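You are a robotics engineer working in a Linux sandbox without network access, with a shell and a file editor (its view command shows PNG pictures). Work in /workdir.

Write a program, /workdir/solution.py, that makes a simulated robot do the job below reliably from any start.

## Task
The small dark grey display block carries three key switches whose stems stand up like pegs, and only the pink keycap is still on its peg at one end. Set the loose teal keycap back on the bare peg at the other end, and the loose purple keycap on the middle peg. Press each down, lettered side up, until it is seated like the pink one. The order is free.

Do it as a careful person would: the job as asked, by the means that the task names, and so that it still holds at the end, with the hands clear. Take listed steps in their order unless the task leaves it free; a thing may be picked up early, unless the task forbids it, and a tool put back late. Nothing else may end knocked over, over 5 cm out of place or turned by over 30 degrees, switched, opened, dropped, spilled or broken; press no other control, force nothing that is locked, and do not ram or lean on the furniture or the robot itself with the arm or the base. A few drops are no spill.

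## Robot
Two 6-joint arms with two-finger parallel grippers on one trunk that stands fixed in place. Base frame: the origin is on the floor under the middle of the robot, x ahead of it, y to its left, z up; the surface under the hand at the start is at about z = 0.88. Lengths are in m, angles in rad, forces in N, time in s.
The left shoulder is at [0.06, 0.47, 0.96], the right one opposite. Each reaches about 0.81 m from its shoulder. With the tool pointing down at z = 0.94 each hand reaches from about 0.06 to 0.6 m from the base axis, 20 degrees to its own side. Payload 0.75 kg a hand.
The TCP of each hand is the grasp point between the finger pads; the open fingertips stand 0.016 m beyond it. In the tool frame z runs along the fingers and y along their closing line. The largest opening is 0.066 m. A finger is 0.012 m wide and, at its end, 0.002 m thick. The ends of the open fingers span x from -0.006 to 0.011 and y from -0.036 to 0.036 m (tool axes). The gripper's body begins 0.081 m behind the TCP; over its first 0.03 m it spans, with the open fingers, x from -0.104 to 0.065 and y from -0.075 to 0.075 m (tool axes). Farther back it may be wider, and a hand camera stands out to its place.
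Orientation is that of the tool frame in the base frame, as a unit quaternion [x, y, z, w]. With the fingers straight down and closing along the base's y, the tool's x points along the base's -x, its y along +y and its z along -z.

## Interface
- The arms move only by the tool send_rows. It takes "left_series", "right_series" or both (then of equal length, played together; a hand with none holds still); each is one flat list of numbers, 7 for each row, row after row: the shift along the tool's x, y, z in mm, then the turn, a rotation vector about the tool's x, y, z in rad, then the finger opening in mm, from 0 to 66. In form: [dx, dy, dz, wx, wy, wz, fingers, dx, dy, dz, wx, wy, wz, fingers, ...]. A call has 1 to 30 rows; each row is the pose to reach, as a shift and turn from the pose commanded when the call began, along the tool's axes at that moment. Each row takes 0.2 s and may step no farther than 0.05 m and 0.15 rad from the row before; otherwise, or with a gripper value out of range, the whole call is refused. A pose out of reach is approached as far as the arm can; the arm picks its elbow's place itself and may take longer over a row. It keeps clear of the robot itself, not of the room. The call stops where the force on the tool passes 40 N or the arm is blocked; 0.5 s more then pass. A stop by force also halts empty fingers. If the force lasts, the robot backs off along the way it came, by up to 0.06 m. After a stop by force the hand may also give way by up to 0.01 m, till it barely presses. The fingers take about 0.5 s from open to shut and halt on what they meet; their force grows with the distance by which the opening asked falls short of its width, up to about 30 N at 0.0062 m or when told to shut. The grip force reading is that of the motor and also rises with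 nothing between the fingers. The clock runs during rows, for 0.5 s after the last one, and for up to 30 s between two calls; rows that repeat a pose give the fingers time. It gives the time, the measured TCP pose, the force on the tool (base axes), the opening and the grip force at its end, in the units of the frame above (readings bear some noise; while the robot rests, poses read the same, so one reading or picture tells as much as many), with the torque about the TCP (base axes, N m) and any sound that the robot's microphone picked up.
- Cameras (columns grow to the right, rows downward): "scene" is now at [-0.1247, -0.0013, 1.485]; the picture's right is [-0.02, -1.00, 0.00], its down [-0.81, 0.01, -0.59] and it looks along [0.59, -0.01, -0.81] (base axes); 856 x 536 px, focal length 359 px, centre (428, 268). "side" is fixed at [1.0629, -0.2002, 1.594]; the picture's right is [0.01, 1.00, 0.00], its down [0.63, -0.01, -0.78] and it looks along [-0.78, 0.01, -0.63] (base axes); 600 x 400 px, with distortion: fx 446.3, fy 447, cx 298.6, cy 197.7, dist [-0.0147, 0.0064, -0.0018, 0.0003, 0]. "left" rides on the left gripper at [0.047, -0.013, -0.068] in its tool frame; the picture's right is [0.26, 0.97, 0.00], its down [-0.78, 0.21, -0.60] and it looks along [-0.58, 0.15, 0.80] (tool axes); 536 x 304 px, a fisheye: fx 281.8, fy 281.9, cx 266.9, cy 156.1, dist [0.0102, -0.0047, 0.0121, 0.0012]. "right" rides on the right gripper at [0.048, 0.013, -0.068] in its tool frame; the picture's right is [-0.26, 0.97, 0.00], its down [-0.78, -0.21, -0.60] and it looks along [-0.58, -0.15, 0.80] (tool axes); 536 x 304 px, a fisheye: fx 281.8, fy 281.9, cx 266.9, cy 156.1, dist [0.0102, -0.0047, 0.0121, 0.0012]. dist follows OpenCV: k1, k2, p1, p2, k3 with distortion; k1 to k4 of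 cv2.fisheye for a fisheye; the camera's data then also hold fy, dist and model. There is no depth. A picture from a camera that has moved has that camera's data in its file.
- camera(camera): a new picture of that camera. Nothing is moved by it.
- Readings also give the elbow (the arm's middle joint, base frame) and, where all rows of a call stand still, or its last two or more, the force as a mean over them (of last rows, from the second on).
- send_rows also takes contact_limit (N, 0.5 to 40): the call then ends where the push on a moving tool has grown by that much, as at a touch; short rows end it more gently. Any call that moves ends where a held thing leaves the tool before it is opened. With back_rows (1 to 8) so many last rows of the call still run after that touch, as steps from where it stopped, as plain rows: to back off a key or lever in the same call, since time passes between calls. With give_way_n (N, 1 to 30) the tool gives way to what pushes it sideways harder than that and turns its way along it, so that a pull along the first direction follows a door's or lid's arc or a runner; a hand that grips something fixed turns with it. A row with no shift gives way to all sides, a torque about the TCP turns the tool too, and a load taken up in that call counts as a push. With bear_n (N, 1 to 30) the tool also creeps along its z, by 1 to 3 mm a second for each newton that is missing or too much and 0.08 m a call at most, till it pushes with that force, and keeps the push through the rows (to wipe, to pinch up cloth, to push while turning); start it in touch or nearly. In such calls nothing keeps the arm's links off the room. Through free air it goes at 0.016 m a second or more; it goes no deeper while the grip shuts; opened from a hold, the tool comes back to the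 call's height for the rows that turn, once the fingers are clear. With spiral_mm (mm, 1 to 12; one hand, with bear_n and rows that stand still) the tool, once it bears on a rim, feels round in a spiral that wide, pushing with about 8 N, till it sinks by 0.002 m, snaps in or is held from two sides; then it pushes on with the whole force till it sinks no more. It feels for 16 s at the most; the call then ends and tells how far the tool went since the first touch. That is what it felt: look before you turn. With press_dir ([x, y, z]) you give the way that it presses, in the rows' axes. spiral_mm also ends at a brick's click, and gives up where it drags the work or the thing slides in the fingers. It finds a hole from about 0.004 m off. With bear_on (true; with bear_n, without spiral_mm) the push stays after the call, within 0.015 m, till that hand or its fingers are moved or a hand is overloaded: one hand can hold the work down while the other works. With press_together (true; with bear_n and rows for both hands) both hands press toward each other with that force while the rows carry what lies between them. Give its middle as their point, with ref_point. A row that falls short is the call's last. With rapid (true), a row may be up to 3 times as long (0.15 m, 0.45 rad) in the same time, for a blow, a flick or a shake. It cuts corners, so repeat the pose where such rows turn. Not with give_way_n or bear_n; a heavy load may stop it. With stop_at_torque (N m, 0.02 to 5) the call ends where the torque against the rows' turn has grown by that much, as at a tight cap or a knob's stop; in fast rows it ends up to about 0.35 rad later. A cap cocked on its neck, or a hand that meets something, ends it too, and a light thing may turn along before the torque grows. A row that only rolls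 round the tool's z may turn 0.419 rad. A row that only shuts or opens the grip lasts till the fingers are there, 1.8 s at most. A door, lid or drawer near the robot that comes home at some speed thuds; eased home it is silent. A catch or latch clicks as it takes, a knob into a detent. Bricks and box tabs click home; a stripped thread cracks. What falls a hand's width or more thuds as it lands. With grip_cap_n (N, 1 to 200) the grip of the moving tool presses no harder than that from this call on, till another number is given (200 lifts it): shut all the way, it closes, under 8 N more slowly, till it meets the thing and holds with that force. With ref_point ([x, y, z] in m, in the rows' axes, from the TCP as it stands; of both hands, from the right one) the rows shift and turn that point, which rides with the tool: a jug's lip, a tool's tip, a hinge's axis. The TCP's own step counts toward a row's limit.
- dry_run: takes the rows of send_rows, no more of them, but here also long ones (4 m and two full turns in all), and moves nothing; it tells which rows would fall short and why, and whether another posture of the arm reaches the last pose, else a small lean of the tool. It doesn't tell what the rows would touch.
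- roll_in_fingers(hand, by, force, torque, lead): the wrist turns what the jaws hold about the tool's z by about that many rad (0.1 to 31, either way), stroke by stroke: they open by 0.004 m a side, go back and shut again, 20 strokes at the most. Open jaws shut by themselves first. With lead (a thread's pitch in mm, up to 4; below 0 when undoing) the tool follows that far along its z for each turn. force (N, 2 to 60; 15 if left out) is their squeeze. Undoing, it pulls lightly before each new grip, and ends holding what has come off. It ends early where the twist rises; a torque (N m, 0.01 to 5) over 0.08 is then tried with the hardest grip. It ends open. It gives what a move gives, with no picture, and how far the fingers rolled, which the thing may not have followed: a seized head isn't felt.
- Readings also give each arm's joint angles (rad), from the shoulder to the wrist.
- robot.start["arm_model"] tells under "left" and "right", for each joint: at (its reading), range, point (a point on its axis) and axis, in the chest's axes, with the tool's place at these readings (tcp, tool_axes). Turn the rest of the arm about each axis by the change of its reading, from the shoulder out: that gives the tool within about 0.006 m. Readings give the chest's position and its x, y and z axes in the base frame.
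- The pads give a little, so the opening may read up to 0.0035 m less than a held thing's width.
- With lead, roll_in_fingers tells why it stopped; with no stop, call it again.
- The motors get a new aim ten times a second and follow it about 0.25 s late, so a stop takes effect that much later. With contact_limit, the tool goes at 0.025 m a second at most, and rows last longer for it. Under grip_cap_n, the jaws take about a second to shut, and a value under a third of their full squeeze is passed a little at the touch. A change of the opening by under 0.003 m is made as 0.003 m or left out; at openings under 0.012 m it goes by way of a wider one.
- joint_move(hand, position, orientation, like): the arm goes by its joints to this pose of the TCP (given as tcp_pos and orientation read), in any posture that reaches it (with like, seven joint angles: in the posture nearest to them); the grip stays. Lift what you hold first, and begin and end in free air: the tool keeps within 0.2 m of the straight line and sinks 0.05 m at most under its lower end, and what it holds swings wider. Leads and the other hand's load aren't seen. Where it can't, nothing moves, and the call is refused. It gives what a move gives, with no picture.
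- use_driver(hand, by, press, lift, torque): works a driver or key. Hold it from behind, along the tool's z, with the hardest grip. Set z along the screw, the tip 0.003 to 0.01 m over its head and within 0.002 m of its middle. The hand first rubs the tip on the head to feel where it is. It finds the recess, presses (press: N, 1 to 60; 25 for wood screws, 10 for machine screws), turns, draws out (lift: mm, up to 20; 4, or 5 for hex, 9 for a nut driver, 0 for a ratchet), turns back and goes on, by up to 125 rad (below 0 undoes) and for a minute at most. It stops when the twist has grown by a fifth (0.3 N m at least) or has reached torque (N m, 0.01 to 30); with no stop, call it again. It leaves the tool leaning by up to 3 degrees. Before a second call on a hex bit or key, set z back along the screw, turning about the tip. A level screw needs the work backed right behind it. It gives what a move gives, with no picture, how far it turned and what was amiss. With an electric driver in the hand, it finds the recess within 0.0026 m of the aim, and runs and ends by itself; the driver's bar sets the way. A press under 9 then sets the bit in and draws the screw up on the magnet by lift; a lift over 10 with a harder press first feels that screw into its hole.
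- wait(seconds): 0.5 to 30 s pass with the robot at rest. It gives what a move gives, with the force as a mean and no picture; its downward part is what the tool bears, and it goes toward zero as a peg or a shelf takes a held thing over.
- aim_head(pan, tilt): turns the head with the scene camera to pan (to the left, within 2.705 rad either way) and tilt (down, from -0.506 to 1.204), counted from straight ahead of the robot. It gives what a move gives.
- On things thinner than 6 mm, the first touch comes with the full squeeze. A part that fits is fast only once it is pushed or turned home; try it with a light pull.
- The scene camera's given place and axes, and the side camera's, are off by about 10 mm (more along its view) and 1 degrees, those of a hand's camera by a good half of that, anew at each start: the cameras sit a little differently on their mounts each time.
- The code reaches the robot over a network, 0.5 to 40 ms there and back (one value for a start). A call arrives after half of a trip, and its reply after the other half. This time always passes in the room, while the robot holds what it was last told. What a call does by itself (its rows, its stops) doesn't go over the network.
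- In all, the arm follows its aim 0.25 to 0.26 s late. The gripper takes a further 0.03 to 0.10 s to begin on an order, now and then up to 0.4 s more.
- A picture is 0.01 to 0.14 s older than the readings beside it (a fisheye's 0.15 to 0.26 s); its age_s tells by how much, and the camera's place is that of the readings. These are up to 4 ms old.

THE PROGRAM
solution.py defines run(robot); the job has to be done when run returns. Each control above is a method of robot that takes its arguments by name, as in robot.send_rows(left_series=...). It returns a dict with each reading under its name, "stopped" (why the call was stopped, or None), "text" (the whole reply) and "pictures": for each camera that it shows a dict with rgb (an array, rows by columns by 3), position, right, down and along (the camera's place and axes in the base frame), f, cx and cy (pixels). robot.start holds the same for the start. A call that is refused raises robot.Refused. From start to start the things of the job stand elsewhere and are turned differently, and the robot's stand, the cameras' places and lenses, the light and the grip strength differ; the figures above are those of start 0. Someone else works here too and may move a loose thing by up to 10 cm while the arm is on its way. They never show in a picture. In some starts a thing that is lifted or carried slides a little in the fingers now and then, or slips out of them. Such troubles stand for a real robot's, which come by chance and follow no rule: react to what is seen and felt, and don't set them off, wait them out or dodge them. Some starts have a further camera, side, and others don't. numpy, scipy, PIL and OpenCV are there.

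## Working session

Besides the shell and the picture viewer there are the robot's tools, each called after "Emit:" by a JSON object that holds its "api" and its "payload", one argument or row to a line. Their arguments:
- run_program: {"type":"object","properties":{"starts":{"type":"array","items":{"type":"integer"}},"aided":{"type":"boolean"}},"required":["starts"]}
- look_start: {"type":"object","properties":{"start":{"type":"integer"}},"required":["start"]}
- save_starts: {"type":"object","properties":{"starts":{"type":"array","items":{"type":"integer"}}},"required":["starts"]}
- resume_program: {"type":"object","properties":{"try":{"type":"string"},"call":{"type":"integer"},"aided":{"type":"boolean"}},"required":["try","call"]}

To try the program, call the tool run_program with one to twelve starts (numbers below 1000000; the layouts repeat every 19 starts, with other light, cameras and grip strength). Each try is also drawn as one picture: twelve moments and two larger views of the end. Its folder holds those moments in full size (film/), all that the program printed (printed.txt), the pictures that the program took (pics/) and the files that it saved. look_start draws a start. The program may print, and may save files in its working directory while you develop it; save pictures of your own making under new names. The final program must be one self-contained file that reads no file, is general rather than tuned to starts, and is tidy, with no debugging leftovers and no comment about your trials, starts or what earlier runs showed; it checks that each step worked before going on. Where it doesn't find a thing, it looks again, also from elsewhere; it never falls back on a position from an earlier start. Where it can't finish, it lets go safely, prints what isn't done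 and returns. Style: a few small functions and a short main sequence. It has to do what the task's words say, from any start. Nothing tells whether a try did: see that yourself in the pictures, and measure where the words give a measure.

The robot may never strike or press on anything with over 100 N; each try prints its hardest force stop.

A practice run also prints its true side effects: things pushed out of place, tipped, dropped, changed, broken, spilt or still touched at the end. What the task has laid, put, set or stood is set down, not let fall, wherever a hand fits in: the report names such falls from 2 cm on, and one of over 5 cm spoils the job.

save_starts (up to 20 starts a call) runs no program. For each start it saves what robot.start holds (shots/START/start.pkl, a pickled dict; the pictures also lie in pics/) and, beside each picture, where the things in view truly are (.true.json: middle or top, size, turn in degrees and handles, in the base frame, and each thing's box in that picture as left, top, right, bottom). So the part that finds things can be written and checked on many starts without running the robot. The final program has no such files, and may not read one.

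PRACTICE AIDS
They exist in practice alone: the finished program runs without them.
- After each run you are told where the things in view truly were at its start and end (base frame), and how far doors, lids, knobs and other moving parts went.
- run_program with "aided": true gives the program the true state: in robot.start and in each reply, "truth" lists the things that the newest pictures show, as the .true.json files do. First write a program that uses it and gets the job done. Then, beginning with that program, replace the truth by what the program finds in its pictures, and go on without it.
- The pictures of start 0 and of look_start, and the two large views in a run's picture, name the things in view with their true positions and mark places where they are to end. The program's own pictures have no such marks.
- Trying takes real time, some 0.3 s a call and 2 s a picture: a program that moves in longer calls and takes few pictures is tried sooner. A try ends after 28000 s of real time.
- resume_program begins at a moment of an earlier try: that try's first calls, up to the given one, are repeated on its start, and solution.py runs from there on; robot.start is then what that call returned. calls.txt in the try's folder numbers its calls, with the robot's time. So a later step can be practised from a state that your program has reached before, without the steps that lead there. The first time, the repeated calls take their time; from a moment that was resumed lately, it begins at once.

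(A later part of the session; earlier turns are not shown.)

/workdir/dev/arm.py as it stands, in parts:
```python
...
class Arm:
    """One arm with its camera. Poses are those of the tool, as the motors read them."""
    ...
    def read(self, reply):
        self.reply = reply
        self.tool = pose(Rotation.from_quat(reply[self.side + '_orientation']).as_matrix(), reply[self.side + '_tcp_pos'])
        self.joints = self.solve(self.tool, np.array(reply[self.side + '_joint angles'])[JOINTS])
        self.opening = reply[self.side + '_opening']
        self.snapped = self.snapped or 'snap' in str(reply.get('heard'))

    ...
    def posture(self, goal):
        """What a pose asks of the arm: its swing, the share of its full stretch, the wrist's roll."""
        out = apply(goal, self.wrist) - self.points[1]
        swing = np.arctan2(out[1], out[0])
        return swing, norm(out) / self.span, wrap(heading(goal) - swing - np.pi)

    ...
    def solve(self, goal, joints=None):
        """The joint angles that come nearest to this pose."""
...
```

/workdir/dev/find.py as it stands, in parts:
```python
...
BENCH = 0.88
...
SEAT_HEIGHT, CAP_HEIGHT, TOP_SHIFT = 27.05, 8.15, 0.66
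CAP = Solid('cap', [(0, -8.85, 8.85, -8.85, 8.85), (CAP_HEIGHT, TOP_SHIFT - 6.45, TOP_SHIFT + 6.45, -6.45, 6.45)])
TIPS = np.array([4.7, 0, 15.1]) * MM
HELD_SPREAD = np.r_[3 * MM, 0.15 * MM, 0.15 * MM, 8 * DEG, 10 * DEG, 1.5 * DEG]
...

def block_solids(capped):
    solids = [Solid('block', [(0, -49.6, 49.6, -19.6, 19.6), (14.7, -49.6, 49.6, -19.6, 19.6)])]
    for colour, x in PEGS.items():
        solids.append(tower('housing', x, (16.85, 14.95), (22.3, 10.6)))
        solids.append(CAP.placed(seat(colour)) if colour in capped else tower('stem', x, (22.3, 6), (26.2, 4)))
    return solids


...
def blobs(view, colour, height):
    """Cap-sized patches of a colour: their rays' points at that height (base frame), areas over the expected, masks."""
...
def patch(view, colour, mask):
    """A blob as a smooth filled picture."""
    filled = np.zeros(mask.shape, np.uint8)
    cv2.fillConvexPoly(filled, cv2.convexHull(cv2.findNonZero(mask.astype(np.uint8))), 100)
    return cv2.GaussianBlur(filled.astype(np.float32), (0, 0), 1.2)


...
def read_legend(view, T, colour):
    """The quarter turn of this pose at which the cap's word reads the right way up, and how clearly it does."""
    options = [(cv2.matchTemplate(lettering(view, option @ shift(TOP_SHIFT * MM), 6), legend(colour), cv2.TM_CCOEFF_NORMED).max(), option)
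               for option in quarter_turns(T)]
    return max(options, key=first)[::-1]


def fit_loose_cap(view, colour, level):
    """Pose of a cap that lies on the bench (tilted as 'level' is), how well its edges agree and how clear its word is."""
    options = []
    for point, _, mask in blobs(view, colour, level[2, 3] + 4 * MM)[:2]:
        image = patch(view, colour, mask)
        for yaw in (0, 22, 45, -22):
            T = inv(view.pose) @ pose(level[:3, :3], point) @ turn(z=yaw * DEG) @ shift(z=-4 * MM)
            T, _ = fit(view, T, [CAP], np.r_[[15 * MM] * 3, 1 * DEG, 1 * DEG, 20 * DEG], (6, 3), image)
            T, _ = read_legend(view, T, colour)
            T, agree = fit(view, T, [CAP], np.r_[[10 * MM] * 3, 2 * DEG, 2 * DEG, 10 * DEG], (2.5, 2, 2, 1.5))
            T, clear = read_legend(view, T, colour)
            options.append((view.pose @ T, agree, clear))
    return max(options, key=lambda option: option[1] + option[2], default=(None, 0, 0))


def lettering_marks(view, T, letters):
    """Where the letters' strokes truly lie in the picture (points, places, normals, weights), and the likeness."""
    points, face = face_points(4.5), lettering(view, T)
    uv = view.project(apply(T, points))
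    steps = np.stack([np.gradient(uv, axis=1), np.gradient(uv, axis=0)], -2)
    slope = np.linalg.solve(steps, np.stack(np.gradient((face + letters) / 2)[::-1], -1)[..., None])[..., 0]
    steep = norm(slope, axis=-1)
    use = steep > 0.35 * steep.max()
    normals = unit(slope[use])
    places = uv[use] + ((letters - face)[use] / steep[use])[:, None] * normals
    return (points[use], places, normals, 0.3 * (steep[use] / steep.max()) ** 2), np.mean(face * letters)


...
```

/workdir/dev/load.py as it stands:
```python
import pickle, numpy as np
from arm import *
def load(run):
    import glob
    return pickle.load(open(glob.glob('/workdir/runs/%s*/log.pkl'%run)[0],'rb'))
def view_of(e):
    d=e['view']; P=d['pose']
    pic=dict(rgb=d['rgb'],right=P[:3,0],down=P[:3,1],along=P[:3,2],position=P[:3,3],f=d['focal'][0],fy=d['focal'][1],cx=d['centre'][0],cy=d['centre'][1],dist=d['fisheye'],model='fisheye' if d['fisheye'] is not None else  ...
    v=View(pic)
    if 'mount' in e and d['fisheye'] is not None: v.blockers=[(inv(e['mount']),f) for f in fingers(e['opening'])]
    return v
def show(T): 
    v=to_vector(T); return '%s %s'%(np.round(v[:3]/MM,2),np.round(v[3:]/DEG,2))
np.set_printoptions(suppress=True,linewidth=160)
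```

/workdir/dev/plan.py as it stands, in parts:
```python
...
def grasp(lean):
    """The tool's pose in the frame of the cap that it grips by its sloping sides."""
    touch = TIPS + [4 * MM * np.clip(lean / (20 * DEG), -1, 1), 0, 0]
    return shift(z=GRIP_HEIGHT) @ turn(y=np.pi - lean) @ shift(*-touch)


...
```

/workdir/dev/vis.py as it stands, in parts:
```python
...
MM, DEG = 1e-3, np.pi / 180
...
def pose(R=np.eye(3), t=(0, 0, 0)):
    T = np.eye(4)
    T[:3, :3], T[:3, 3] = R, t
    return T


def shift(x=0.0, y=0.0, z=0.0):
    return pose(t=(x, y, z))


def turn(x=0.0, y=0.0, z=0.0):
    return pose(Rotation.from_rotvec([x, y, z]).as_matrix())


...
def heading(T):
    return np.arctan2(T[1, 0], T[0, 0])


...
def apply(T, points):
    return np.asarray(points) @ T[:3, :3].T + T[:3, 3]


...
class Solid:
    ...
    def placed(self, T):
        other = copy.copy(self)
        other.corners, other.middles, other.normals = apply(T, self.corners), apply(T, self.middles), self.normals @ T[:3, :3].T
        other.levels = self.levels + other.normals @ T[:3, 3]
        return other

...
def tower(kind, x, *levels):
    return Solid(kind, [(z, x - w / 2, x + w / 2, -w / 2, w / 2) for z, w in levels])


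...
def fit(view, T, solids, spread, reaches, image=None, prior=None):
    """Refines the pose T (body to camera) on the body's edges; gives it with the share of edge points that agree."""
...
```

```bash
cd /workdir; grep -v "look\|settle" runs/023_start3/log.txt | sed -n '22,95p' | cut -c1-170; echo; grep  "held\|op1" runs/023_start10/log.txt | head -30 | cut -c1-140
```

```text
30 send l t35.0 p[407.5, 152.5, 902.8] lag[-0.1, -1.4, 5.4] F[-1.6, 2.6, 3.8] op34.1 g0.1  
31 send l t35.7 p[407.6, 152.4, 901.9] lag[0.1, -1.6, 5.8] F[-2.0, 0.4, 5.5] op34.1 g0.1  
32 send l t36.4 p[406.9, 153.1, 898.8] lag[-0.5, -1.0, 3.6] F[-11.7, 12.3, -1.0] op34.1 g0.4  
33 sunk {miss: -1.43}
35 cap {agree: 0.86, clear: 0.85, v: [402.97, 154.4, 882.47, 3.13, -0.86, -3.51]}
36 aside {aside: 0.23, miss: [-0.46, 0.17, -1.75, 0.87, 1.08, -0.41]}
37 send l t39.9 p[407.9, 151.3, 909.0] lag[-1.1, -0.5, -1.9] F[-0.7, 0.7, -0.2] op34.1 g0.1  
40 cap {agree: 0.88, clear: 0.83, v: [402.75, 155.14, 882.2, 2.94, -0.57, -3.59]}
41 aside {aside: 1.23, miss: [1.29, -2.12, 8.62, -0.05, -0.37, -0.2]}
42 send l t42.7 p[407.4, 152.6, 905.8] lag[-0.9, 0.1, 3.8] F[-8.3, 9.0, -0.2] op34.1 g0.0  
43 send l t43.4 p[407.4, 152.6, 905.0] lag[-0.6, -0.1, 5.7] F[-3.7, 3.0, 2.3] op34.1 g0.1  
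44 send l t44.3 p[407.1, 152.9, 899.6] lag[-0.7, -0.0, 2.6] F[-9.3, 10.4, -0.8] op34.1 g0.1  
45 sunk {miss: -0.78}
47 cap {agree: 0.88, clear: 0.82, v: [402.56, 154.53, 882.45, 2.72, 0.38, -3.49]}
48 aside {aside: 0.44, miss: [0.23, -0.11, -1.13, 1.32, -0.24, -0.14]}
49 send l t48.7 p[407.3, 152.7, 899.3] lag[-0.5, -0.2, 2.3] F[-6.1, 4.6, 1.6] op17.0 g4.5  {grip_cap_n: 3}
50 send l t49.8 p[407.4, 152.6, 899.3] lag[-0.4, -0.3, 2.3] F[-4.9, 3.4, 1.6] op17.0 g4.1  {grip_cap_n: 5}
52 held {like: 0.95, op: 17.0, d: [0.29, 0.06, 0.05, 2.11, 1.81, -0.74]}
53 send l t52.3 p[407.5, 152.4, 949.3] lag[-0.5, 0.5, -15.6] F[-0.2, -0.3, -8.1] op17.0 g4.2  
54 send l t56.9 p[343.9, 5.6, 947.8] lag[0.7, 1.0, 2.2] F[-9.9, 18.8, -3.7] op16.8 g2.2  
56 held {like: 0.92, op: 16.8, d: [0.47, -0.04, -0.36, 6.6, -2.03, 0.47]}
57 sight {agree: 0.88, b: [316.81, 6.93, 882.78]}
58 aside {aside: 5.57, miss: [1.42, -5.01, 19.89, 3.05, -2.59, 4.63]}
59 send l t62.1 p[353.9, 9.0, 944.4] lag[0.0, 0.0, 0.0] F[11.5, -15.1, 5.6] op0.0 g0.1 stopped in row 8 (left hand): the held thing left the tool; the commanded pose is n
60 send l t62.9 p[353.8, 9.1, 944.5] lag[-1.1, -0.0, -2.1] F[-7.9, 12.6, -5.6] op0.0 g0.1  
61 send l t64.2 p[354.9, 9.4, 945.2] lag[0.0, 0.3, -1.4] F[-1.7, 3.4, -2.0] op28.1 g0.1  
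62 send l t65.7 p[354.1, 11.5, 984.5] lag[0.8, -0.3, -11.0] F[16.9, -23.1, 5.1] op28.1 g0.1  
63 trouble {what: stopped in row 8 (left hand): the held thing left the tool; the commanded pose is now the measured one}
64 send l t72.3 p[330.1, 311.7, 1055.3] lag[1.1, -1.1, -1.0] F[11.8, -7.8, 4.2] op28.1 g0.2  
65 send l t73.6 p[325.9, 363.1, 1065.0] lag[1.3, -0.7, -1.7] F[11.3, -4.8, 3.6] op28.1 g0.0  
66 send r t74.5 p[330.1, -359.6, 1058.8] lag[-1.5, -0.7, -0.8] F[-10.0, -5.1, -8.1] op66.0 g0.1  
67 survey {block: [0.31, -0.0, 0.88, 0.0, -0.0, -2.83], caps: {purple: [0.379, -0.071], teal: [0.386, 0.097]}}
68 send r t81.4 p[383.2, -67.5, 948.9] lag[1.8, -0.6, 1.6] F[-14.2, -18.0, -4.6] op66.0 g0.0  
70 cap {agree: 0.92, clear: 0.78, v: [375.49, -72.28, 880.34, 1.64, 1.7, -0.01]}
71 plan {side: right, cost: 0.9, lean: 0.0, yaws: [89.96, 18.0], to: [309.15, -5.66, 907.24]}
72 send r t84.3 p[383.1, -66.7, 949.4] lag[1.7, 0.2, 2.1] F[-2.5, -3.8, 1.8] op34.1 g0.1  
73 send r t87.3 p[376.5, -66.4, 940.7] lag[1.2, 2.1, -15.5] F[15.4, 20.7, 2.0] op34.1 g0.0  
74 send r t88.2 p[376.5, -66.4, 932.2] lag[0.1, 2.1, -15.0] F[15.7, 20.1, 2.4] op34.1 g0.1  
76 cap {agree: 0.97, clear: 0.83, v: [376.74, -72.74, 881.38, 2.68, 2.89, -0.04]}
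77 aside {aside: 5.52, miss: [3.73, 2.39, 32.47, -0.95, 0.9, 0.04]}
78 send r t91.5 p[381.2, -66.2, 914.4] lag[1.5, 1.4, -2.7] F[-3.7, -3.5, -1.0] op34.1 g0.0  
80 send r t93.3 p[380.7, -67.6, 912.7] lag[1.5, 0.6, -3.5] F[-1.3, -1.5, -0.1] op34.1 g0.0  
83 cap {agree: 0.9, clear: 0.89, v: [378.47, -73.17, 881.96, 2.75, 3.43, -0.11]}
84 aside {aside: 1.01, miss: [2.27, -0.54, 12.61, -0.43, -0.09, 0.2]}
85 send r t96.2 p[379.8, -67.3, 906.1] lag[1.4, 1.8, 2.7] F[-9.6, -12.1, -0.1] op34.1 g0.0  
86 send r t96.9 p[379.8, -67.3, 905.9] lag[1.6, 2.1, 5.5] F[1.4, 0.5, 5.2] op34.1 g0.0  
87 send r t97.6 p[378.7, -68.7, 900.0] lag[0.7, 0.9, 2.5] F[-11.7, -14.0, -1.9] op34.1 g0.1  
88 sunk {miss: -0.09}
90 cap {agree: 0.85, clear: 0.89, v: [378.82, -73.81, 881.82, 2.45, 3.73, -0.09]}
91 aside {aside: 1.69, miss: [1.07, 1.3, 0.06, 0.32, 0.67, -0.02]}
92 send r t101.4 p[379.7, -68.2, 899.9] lag[1.7, 1.4, 2.4] F[-6.7, -8.5, 0.1] op16.3 g4.9  {grip_cap_n: 3}
93 send r t102.5 p[379.7, -68.1, 899.9] lag[1.7, 1.5, 2.4] F[-6.1, -7.4, 1.5] op16.3 g5.0  {grip_cap_n: 5}
95 held {like: 0.98, op: 16.3, d: [0.38, -0.01, 0.01, -1.22, 0.55, 0.21]}
96 send r t105.4 p[380.2, -66.4, 939.1] lag[0.0, 0.0, 0.0] F[-4.2, -6.1, -2.9] op0.2 g0.1 stopped in row 4 (right hand): the held thing left the tool; the commanded pose 
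97 send r t106.1 p[380.5, -66.8, 937.9] lag[1.0, -0.0, -5.6] F[12.6, 15.4, 4.2] op0.2 g0.0  
98 send r t107.4 p[380.6, -66.9, 937.9] lag[1.1, -0.1, -5.6] F[6.7, 8.2, 1.7] op28.3 g0.0  
99 send r t108.5 p[380.0, -67.5, 970.2] lag[-0.5, -0.5, -16.2] F[-0.8, 0.2, -7.4] op28.3 g0.0  
100 trouble {what: stopped in row 4 (right hand): the held thing left the tool; the commanded pose is now the measured one}
101 send l t109.4 p[327.2, 361.3, 1059.3] lag[-4.3, 2.3, -0.3] F[-9.6, 5.4, -5.0] op28.1 g0.0  
102 send r t110.4 p[379.1, -67.9, 986.1] lag[-0.8, -0.4, -5.6] F[-8.5, -9.9, -7.3] op28.3 g0.1  
103 send r t116.9 p[337.9, -301.3, 1050.1] lag[2.0, 2.9, -2.5] F[11.4, 7.5, 2.9] op28.3 g0.0  
104 send r t118.6 p[326.8, -362.1, 1064.6] lag[2.1, 1.9, -2.1] F[11.4, 5.9, 4.6] op28.3 g0.0  
105 survey {block: [0.31, -0.0, 0.88, 0.0, -0.0, -2.83], caps: {purple: [0.379, -0.07], teal: [0.386, 0.097]}}
106 send l t124.9 p[387.5, 94.1, 950.6] lag[-1.6, 1.2, 3.2] F[-13.0, 16.5, -4.3] op28.1 g0.0  
108 cap {agree: 0.72, clear: 0.21, v: [386.49, 105.4, 889.75, 1.22, 1.48, -102.3]}
109 trouble {what: it was not seen lying lettered side up}
110 send l t127.6 p[386.8, 94.1, 983.3] lag[-0.5, -0.1, -17.1] F[-0.1, -0.7, -8.3] op28.1 g0.1  
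111 send l t132.6 p[327.0, 362.8, 1062.1] lag[2.4, -0.9, -4.6] F[11.7, -5.8, 3.9] op28.1 g0.1  
112 send r t133.5 p[328.8, -361.5, 1061.2] lag[-4.1, -3.1, 1.6] F[-9.7, -4.8, -5.5] op28.3 g0.0  
113 survey {block: [0.31, -0.0, 0.88, 0.0, -0.0, -2.83], caps: {purple: [0.379, -0.07], teal: [0.386, 0.097]}}
114 send r t140.4 p[382.4, -68.8, 951.4] lag[0.2, -2.1, 4.2] F[-13.7, -17.5, -6.0] op28.3 g0.1  
116 cap {agree: 0.93, clear: 0.75, v: [374.59, -71.17, 879.87, 1.59, 1.69, 0.36]}
117 plan {side: right, cost: 0.9, lean: 0.0, yaws: [90.34, 18.0], to: [307.43, -4.72, 906.77]}
118 send r t143.0 p[382.9, -67.6, 951.4] lag[0.7, -0.9, 4.2] F[2.6, 0.9, 3.3] op34.3 g0.0  

47 send l t49.6 p[403.5, 197.0, 897.8] lag[0.6, 0.1, 3.6] F[-5.6, 5.4, 1.9] op16.2 g3.3  {grip_cap_n: 3}
48 send l t50.7 p[403.6, 196.9, 897.8] lag[0.7, 0.0, 3.6] F[-5.5, 4.3, 2.2] op16.0 g4.5  {grip_cap_n: 5}
50 held {like: 0.98, op: 16.0, d: [0.11, 0.02, 0.01, -1.37, 0.19, -0.3]}
51 send l t53.2 p[403.6, 197.8, 949.5] lag[-0.8, 1.6, -14.2] F[-0.4, 0.6, -9.2] op16.3 g5.5  
52 send l t56.4 p[254.6, 110.6, 948.8] lag[1.6, 0.7, 0.9] F[-5.8, 13.1, -5.1] op15.5 g3.4  
54 held {like: 0.97, op: 15.5, d: [0.1, -0.0, -0.83, -1.36, -0.49, 0.58]}
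57 send l t60.9 p[253.1, 109.2, 933.8] lag[0.0, -0.4, -0.7] F[-1.0, 0.1, -0.5] op14.6 g4.2  
60 held {like: 0.97, op: 14.6, d: [0.08, 0.0, -2.33, 0.34, -1.19, 0.0]}
63 send l t64.8 p[253.9, 110.3, 934.0] lag[1.3, -0.2, -2.0] F[-0.2, 1.4, -2.0] op14.6 g3.4  
65 send l t66.6 p[252.4, 110.4, 935.1] lag[0.2, -0.2, -1.3] F[1.5, -4.1, 0.3] op14.6 g4.3  
68 held {like: 0.97, op: 14.6, d: [0.05, 0.0, -2.34, 0.38, -0.98, -0.19]}
71 send l t69.9 p[252.6, 111.2, 927.5] lag[0.9, -0.4, 6.1] F[-2.3, 5.8, 4.1] op14.5 g3.6  
72 send l t71.0 p[252.5, 111.2, 927.4] lag[0.8, -0.4, 6.0] F[-3.5, 6.6, 3.0] op13.9 g13.1  {grip_cap_n: 15}
73 send l t72.5 p[252.4, 111.2, 925.9] lag[2.4, -3.5, 14.6] F[0.6, -4.3, 21.7] op13.9 g13.4  {heard: snap}
75 held {like: 0.95, op: 14.1, d: [0.25, 0.04, -3.14, -1.12, 1.95, -0.38]}
78 send l t75.1 p[252.3, 111.2, 925.8] lag[0.2, -0.2, -1.3] F[-0.9, -2.2, 0.1] op14.3 g13.6  
116 send r t117.9 p[381.5, -20.3, 900.0] lag[-0.4, 0.5, 4.8] F[-0.7, 0.2, 2.7] op16.2 g3.3  {grip_cap_n: 3}
117 send r t119.0 p[381.8, -20.3, 900.0] lag[-0.1, 0.5, 4.8] F[-10.7, -13.2, -0.1] op16.0 g4.2  {grip_cap_n: 5}
119 held {like: 0.95, op: 16.0, d: [0.48, -0.02, 0.04, 0.4, 1.14, 0.04]}
120 send r t121.5 p[381.7, -19.9, 948.3] lag[-0.6, 0.2, -19.6] F[0.7, -0.3, -7.1] op16.3 g5.8  
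121 send r t123.7 p[257.3, 78.8, 950.3] lag[1.0, -3.3, 4.2] F[-9.2, -22.2, -3.5] op16.0 g4.9  
123 held {like: 0.95, op: 16.0, d: [0.33, -0.05, 0.08, 0.16, 1.64, 0.61]}
126 send r t127.7 p[259.2, 82.2, 934.8] lag[0.2, 0.8, -1.8] F[-3.0, -5.4, -2.2] op16.0 g5.0  
128 send r t129.4 p[258.1, 81.6, 935.0] lag[-0.6, 0.5, -1.8] F[-6.7, -13.5, -3.9] op16.0 g4.5  
131 held {like: 0.94, op: 16.0, d: [0.34, -0.03, 0.09, 0.25, 1.35, 0.26]}
134 send r t133.7 p[258.5, 81.7, 927.9] lag[0.2, 1.5, 9.4] F[-1.9, -1.8, 5.2] op16.0 g4.5  
135 send r t134.8 p[258.5, 81.7, 927.8] lag[0.2, 1.5, 9.3] F[-4.3, -7.9, 4.2] op15.5 g13.5  {grip_cap_n: 15}
136 send r t136.7 p[258.6, 81.4, 926.9] lag[1.7, 4.5, 27.9] F[-0.7, -1.7, 16.3] op15.5 g12.7  {heard: snap}
138 held {like: 0.94, op: 15.5, d: [1.24, -0.05, -0.73, 0.97, 1.6, 0.33]}
141 send r t139.7 p[258.5, 81.2, 927.0] lag[-0.6, 0.1, -1.5] F[-8.8, -17.9, -7.2] op15.5 g12.9  
```

```bash
cd /workdir/dev; python3 - <<'E'
from load import *
L=load('023_start3')
idx=[i for i,e in enumerate(L) if e['tag']=='look' and L[i+1]['tag']=='cap' and L[i+1]['agree']<.6 or (e['tag']=='look' and L[i+1]['tag']=='cap' and L[i+1]['clear']<.55)]
ims=[]
for i in idx[:2]:
    v=view_of(L[i]); b=blobs(v,'teal',0.884)[0]; ys,xs=np.nonzero(b[2]); cx,cy=int(xs.mean()),int(ys.mean())
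    im=L[i]['view']['rgb']; ims.append(cv2.resize(im[cy-40:cy+40,cx-40:cx+40],None,fx=6,fy=6,interpolation=cv2.INTER_CUBIC))
cv2.imwrite('/tmp/m.png',np.hstack(ims)[...,::-1])
E
```

```text
(no output)
```

View /tmp/m.png

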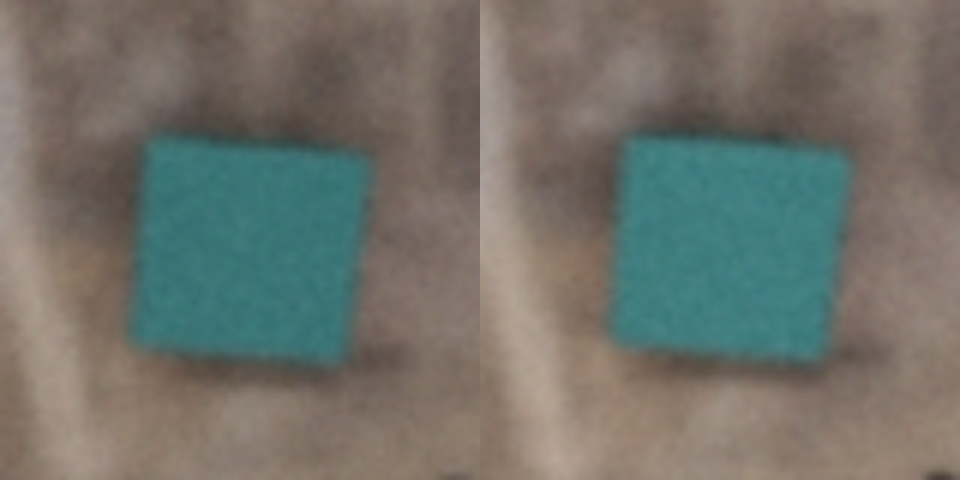

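```bash
cd /workdir/dev; python3 - <<'E'
from load import *
from plan import *
st=pickle.load(open('/workdir/shots/0/start.pkl','rb'))
print(st['arm_model']['left']['range'], st['arm_model']['left']['axis'], sep='\n')
class R: start=st
a=Arm(R,'left'); print(a.span,a.wrist)
for x,y in ((0.3,0.2),(0.36,0.15),(0.38,0.05)):
  for yaw in (0,90,-90):
    out=''
    for lean in (-36,0,36):
        sw=np.arctan2(y-.47,x-.06)
        T=shift(x,y,BENCH)@turn(z=sw+yaw*DEG)@grasp(lean*DEG)
        q=a.solve(T); out+=' | s%.2f %s'%(a.posture(T)[1],np.round(q,2))
    print(x,y,yaw,out)
E
```

```text
[[-3.05433, 3.05433], [-1.81514, 1.22173], [0.0, 0.0], [0.03491, 3.10669], [-3.05433, 3.05433], [-1.8326, 2.19911], [-3.05433, 3.05433]]
[[0.0, 0.0, -1.0], [0.7696, 0.6385, 0.0], [0.0, 0.0, 0.0], [0.7696, 0.6385, 0.0], [-0.6272, 0.756, -0.1872], [0.7698, 0.6383, -0.0015], [0.0091, -0.0087, 0.9999]]
0.6058748998273498 [-0.0001325   0.00003951 -0.19981529]
0.3 0.2 0  | s0.82 [ 0.84  0.58  1.41  0.    1.78 -0.  ] | s0.65 [ 0.84  0.16  1.93  0.    1.05 -0.  ] | s0.43 [ 0.84 -0.13  2.44  0.    0.2  -0.  ]
0.3 0.2 90  | s0.65 [0.51 0.28 1.92 0.63 1.25 0.94] | s0.64 [0.83 0.14 1.95 0.   1.04 1.56] | s0.65 [ 1.16  0.26  1.92 -0.63  1.25  2.18]
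0.3 0.2 -90  | s0.65 [ 1.18  0.28  1.92 -0.62  1.25 -0.94] | s0.64 [ 0.86  0.14  1.95 -0.    1.05 -1.56] | s0.65 [ 0.53  0.26  1.92  0.63  1.25 -2.18]
0.36 0.15 0  | s0.95 [ 0.82  0.88  0.85  0.    2.04 -0.  ] | s0.77 [ 0.82  0.38  1.59  0.    1.17 -0.  ] | s0.55 [ 0.82  0.1   2.16  0.    0.25 -0.  ]
0.36 0.15 90  | s0.77 [0.54 0.48 1.58 0.62 1.33 1.06] | s0.76 [0.81 0.37 1.61 0.   1.16 1.56] | s0.77 [ 1.08  0.47  1.58 -0.62  1.33  2.06]
0.36 0.15 -90  | s0.77 [ 1.1   0.48  1.58 -0.62  1.33 -1.06] | s0.76 [ 0.83  0.37  1.61 -0.    1.16 -1.56] | s0.77 [ 0.55  0.47  1.58  0.62  1.33 -2.06]
0.38 0.05 0  | s1.09 [ 0.92  1.01  0.48  0.    1.91 -0.  ] | s0.91 [ 0.92  0.7   1.06  0.    1.39 -0.  ] | s0.70 [ 0.92  0.34  1.8   0.    0.38 -0.  ]
0.38 0.05 90  | s0.91 [0.68 0.78 1.05 0.61 1.5  1.23] | s0.90 [0.91 0.68 1.09 0.   1.37 1.56] | s0.91 [ 1.14  0.76  1.05 -0.61  1.5   1.89]
0.38 0.05 -90  | s0.91 [ 1.16  0.78  1.05 -0.61  1.5  -1.23] | s0.90 [ 0.93  0.68  1.09 -0.    1.37 -1.56] | s0.91 [ 0.7   0.76  1.05  0.61  1.5  -1.89]
```

```bash
cd /workdir/dev; cat sv.py dbg.py | head -70; tail -45 ../runs/022_start13/calls.txt | cut -c1-110 | head -20; grep -n "left the tool" ../runs/023_start3/calls.txt | cut -c1-200
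```

```text
from load import *
from dbg import *
import sys
# sv.py run:idx ... draws sight fits
ims=[]
for a in sys.argv[1:]:
    run,i=a.split(':'); i=int(i); L=load(run); e=L[i]
    j=max(k for k in range(i) if 'view' in L[k]); v=view_of(L[j])
    im=cv2.resize((255*(v.image/255)**.7).astype(np.uint8),None,fx=3,fy=3,interpolation=cv2.INTER_CUBIC)
    h=[k for k in range(j,i+1) if L[k]['tag']=='held']
    if h:
        T=inv(L[h[0]]['mount'])@L[h[0]]['held']; draw(v,T,[CAP],3,im,(0,255,0)); v.blockers.append((T,CAP))
    if 'block' in e: draw(v,inv(v.pose)@e['block'],block_solids(set(e['capped'])),3,im)
    im=np.ascontiguousarray(im[:3*220,3*110:3*430]); cv2.putText(im,a,(4,16),0,.55,(255,255,0),1); ims.append(im)
grid(ims,2)
from vis import *
def draw(view,T,solids,scale=3,img=None,col=(255,255,0)):
    if img is None: img=cv2.resize(view.image.astype(np.uint8),None,fx=scale,fy=scale,interpolation=cv2.INTER_CUBIC)
    for e in outline(view,T,solids,True):
        for p in (view.project(apply(T,e[1]))+0.5)*scale-0.5: cv2.circle(img,tuple(np.round(p*16).astype(int)),12,col,-1,cv2.LINE_AA,4)
    return img
def grid(ims,cols,out='/tmp/m.png'):
    ims=list(ims)+[np.zeros_like(ims[0])]*(-len(ims)%cols)
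    cv2.imwrite(out,np.vstack([np.hstack(ims[i:i+cols]) for i in range(0,len(ims),cols)])[...,::-1])
81 123.2 s send_rows
82 124.3 s send_rows
83 125.4 s send_rows
84 126.4 s wait
85 126.5 s camera
86 127.9 s send_rows
87 131.7 s send_rows
88 132.7 s send_rows
89 133.4 s send_rows
90 134.7 s send_rows
91 136.0 s send_rows
92 142.6 s send_rows
93 144.3 s send_rows
94 145.3 s aim_head
95 145.6 s camera
96 151.0 s send_rows
97 152.0 s wait
98 152.0 s camera
99 153.5 s send_rows
100 154.6 s send_rows
```

```bash
cd /workdir/dev; python3 - <<'E'
s=open('find.py').read()
s=s.replace('''TIPS = np''','''PLAIN_CAP = tower('cap', 0, (0, 17.7), (CAP_HEIGHT, 12.9))
ON_SIDE, UPSIDE_DOWN = 106.4 * DEG, np.pi
TIPS = np''',1)
s=s.replace('''def block_solids(''','''def resting(roll):
    """The pose of a cap that is rolled so far about y and touches the ground, with the middle of its foot over the origin."""
    return shift(z=-apply(turn(y=roll), PLAIN_CAP.corners)[:, 2].min()) @ turn(y=roll)


def block_solids(''',1)
i,j=s.index("def fit_loose_cap"),s.index("def lettering_marks")
s=s[:i]+'''def fit_loose_cap(view, colour, level, roll, yaws):
    """The place of a cap that rests on the bench (tilted as 'level' is) at this roll, and how well the picture bears it out."""
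    body, options = PLAIN_CAP.placed(resting(roll)) if roll else CAP, []
    middle = body.corners.mean(0)
    for point, _, mask in blobs(view, colour, level[2, 3] + middle[2])[:2]:
        for yaw in yaws:
            T = inv(view.pose) @ pose(level[:3, :3], point) @ turn(z=yaw * DEG) @ shift(*-middle)
            T, _ = fit(view, T, [body], np.r_[[15 * MM] * 3, 1 * DEG, 1 * DEG, 20 * DEG], (6, 3), patch(view, colour, mask))
            T = T if roll else read_legend(view, T, colour)[0]
            T, agree = fit(view, T, [body], np.r_[[10 * MM] * 3, 2 * DEG, 2 * DEG, 10 * DEG], (2.5, 2, 2, 1.5))
            T, clear = (T, agree) if roll else read_legend(view, T, colour)
            if min(agree, clear + 0.05) > 0.6 and abs((view.pose @ T)[2, 3] - BENCH) < 11 * MM:
                options.append((view.pose @ T, (agree + clear) / 2))
    return max(options, key=itemgetter(1), default=(None, 0))


'''+s[j:]
open('find.py','w').write(s)
E
cat > t34.py <<'E'
from load import *
import time,sys
for run,col,sel in (('022_start13','purple',[90,103,110,129,137]),('023_start3','teal',[8,34,107,199])):
    L=load(run)
    for i in sel:
        while L[i]['tag']!='look': i-=1
        v=view_of(L[i]); out='%s %d'%(run,i)
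        for roll,yaws in ((0,(0,22,45,-22)),(ON_SIDE,range(0,360,30)),(UPSIDE_DOWN,(0,22,45,-22))):
            t=time.time(); T,a=fit_loose_cap(v,col,shift(z=BENCH),roll,yaws)
            out+=' | %.2f %s %.1fs'%(a,'' if T is None else '%s %.0f'%(np.round(T[:3,3]/MM,1),heading(T)/DEG),time.time()-t)
        print(out)
E
python3 t34.py
```

```text
022_start13 90 | 0.83 [380.7 -67.4 875.9] 1 0.6s | 0.61 [371.3 -67.6 885.1] 1 0.8s | 0.00  0.2s
022_start13 103 | 0.91 [379.4 -67.5 877. ] 1 0.5s | 0.72 [370.8 -67.2 882.2] -1 0.8s | 0.76 [375.5 -66.7 880.3] 1 0.6s
022_start13 110 | 0.90 [378.9 -67.8 877.9] 0 0.7s | 0.68 [371.6 -67.8 879.4] -2 0.8s | 0.00  0.2s
022_start13 129 | 0.00  0.6s | 0.92 [331.2 -46.9 875.6] 58 0.8s | 0.00  0.2s
022_start13 137 | 0.00  0.6s | 0.95 [331.  -46.7 876.2] 58 0.7s | 0.00  0.2s
023_start3 8 | 0.78 [403.3 158.2 881.9] -3 0.4s | 0.00  0.6s | 0.77 [403.3 157.6 876.5] -4 0.2s
023_start3 34 | 0.86 [403.  154.4 882.4] -4 0.6s | 0.65 [394.7 152.5 886.5] -4 1.0s | 0.70 [399.4 150.6 884.9] -5 0.3s
023_start3 107 | 0.00  0.6s | 0.00  0.8s | 0.98 [386.3 105.5 881.8] -13 0.2s
023_start3 199 | 0.00  0.4s | 0.00  0.5s | 1.00 [386.5 105.5 881.5] 78 0.1s
```

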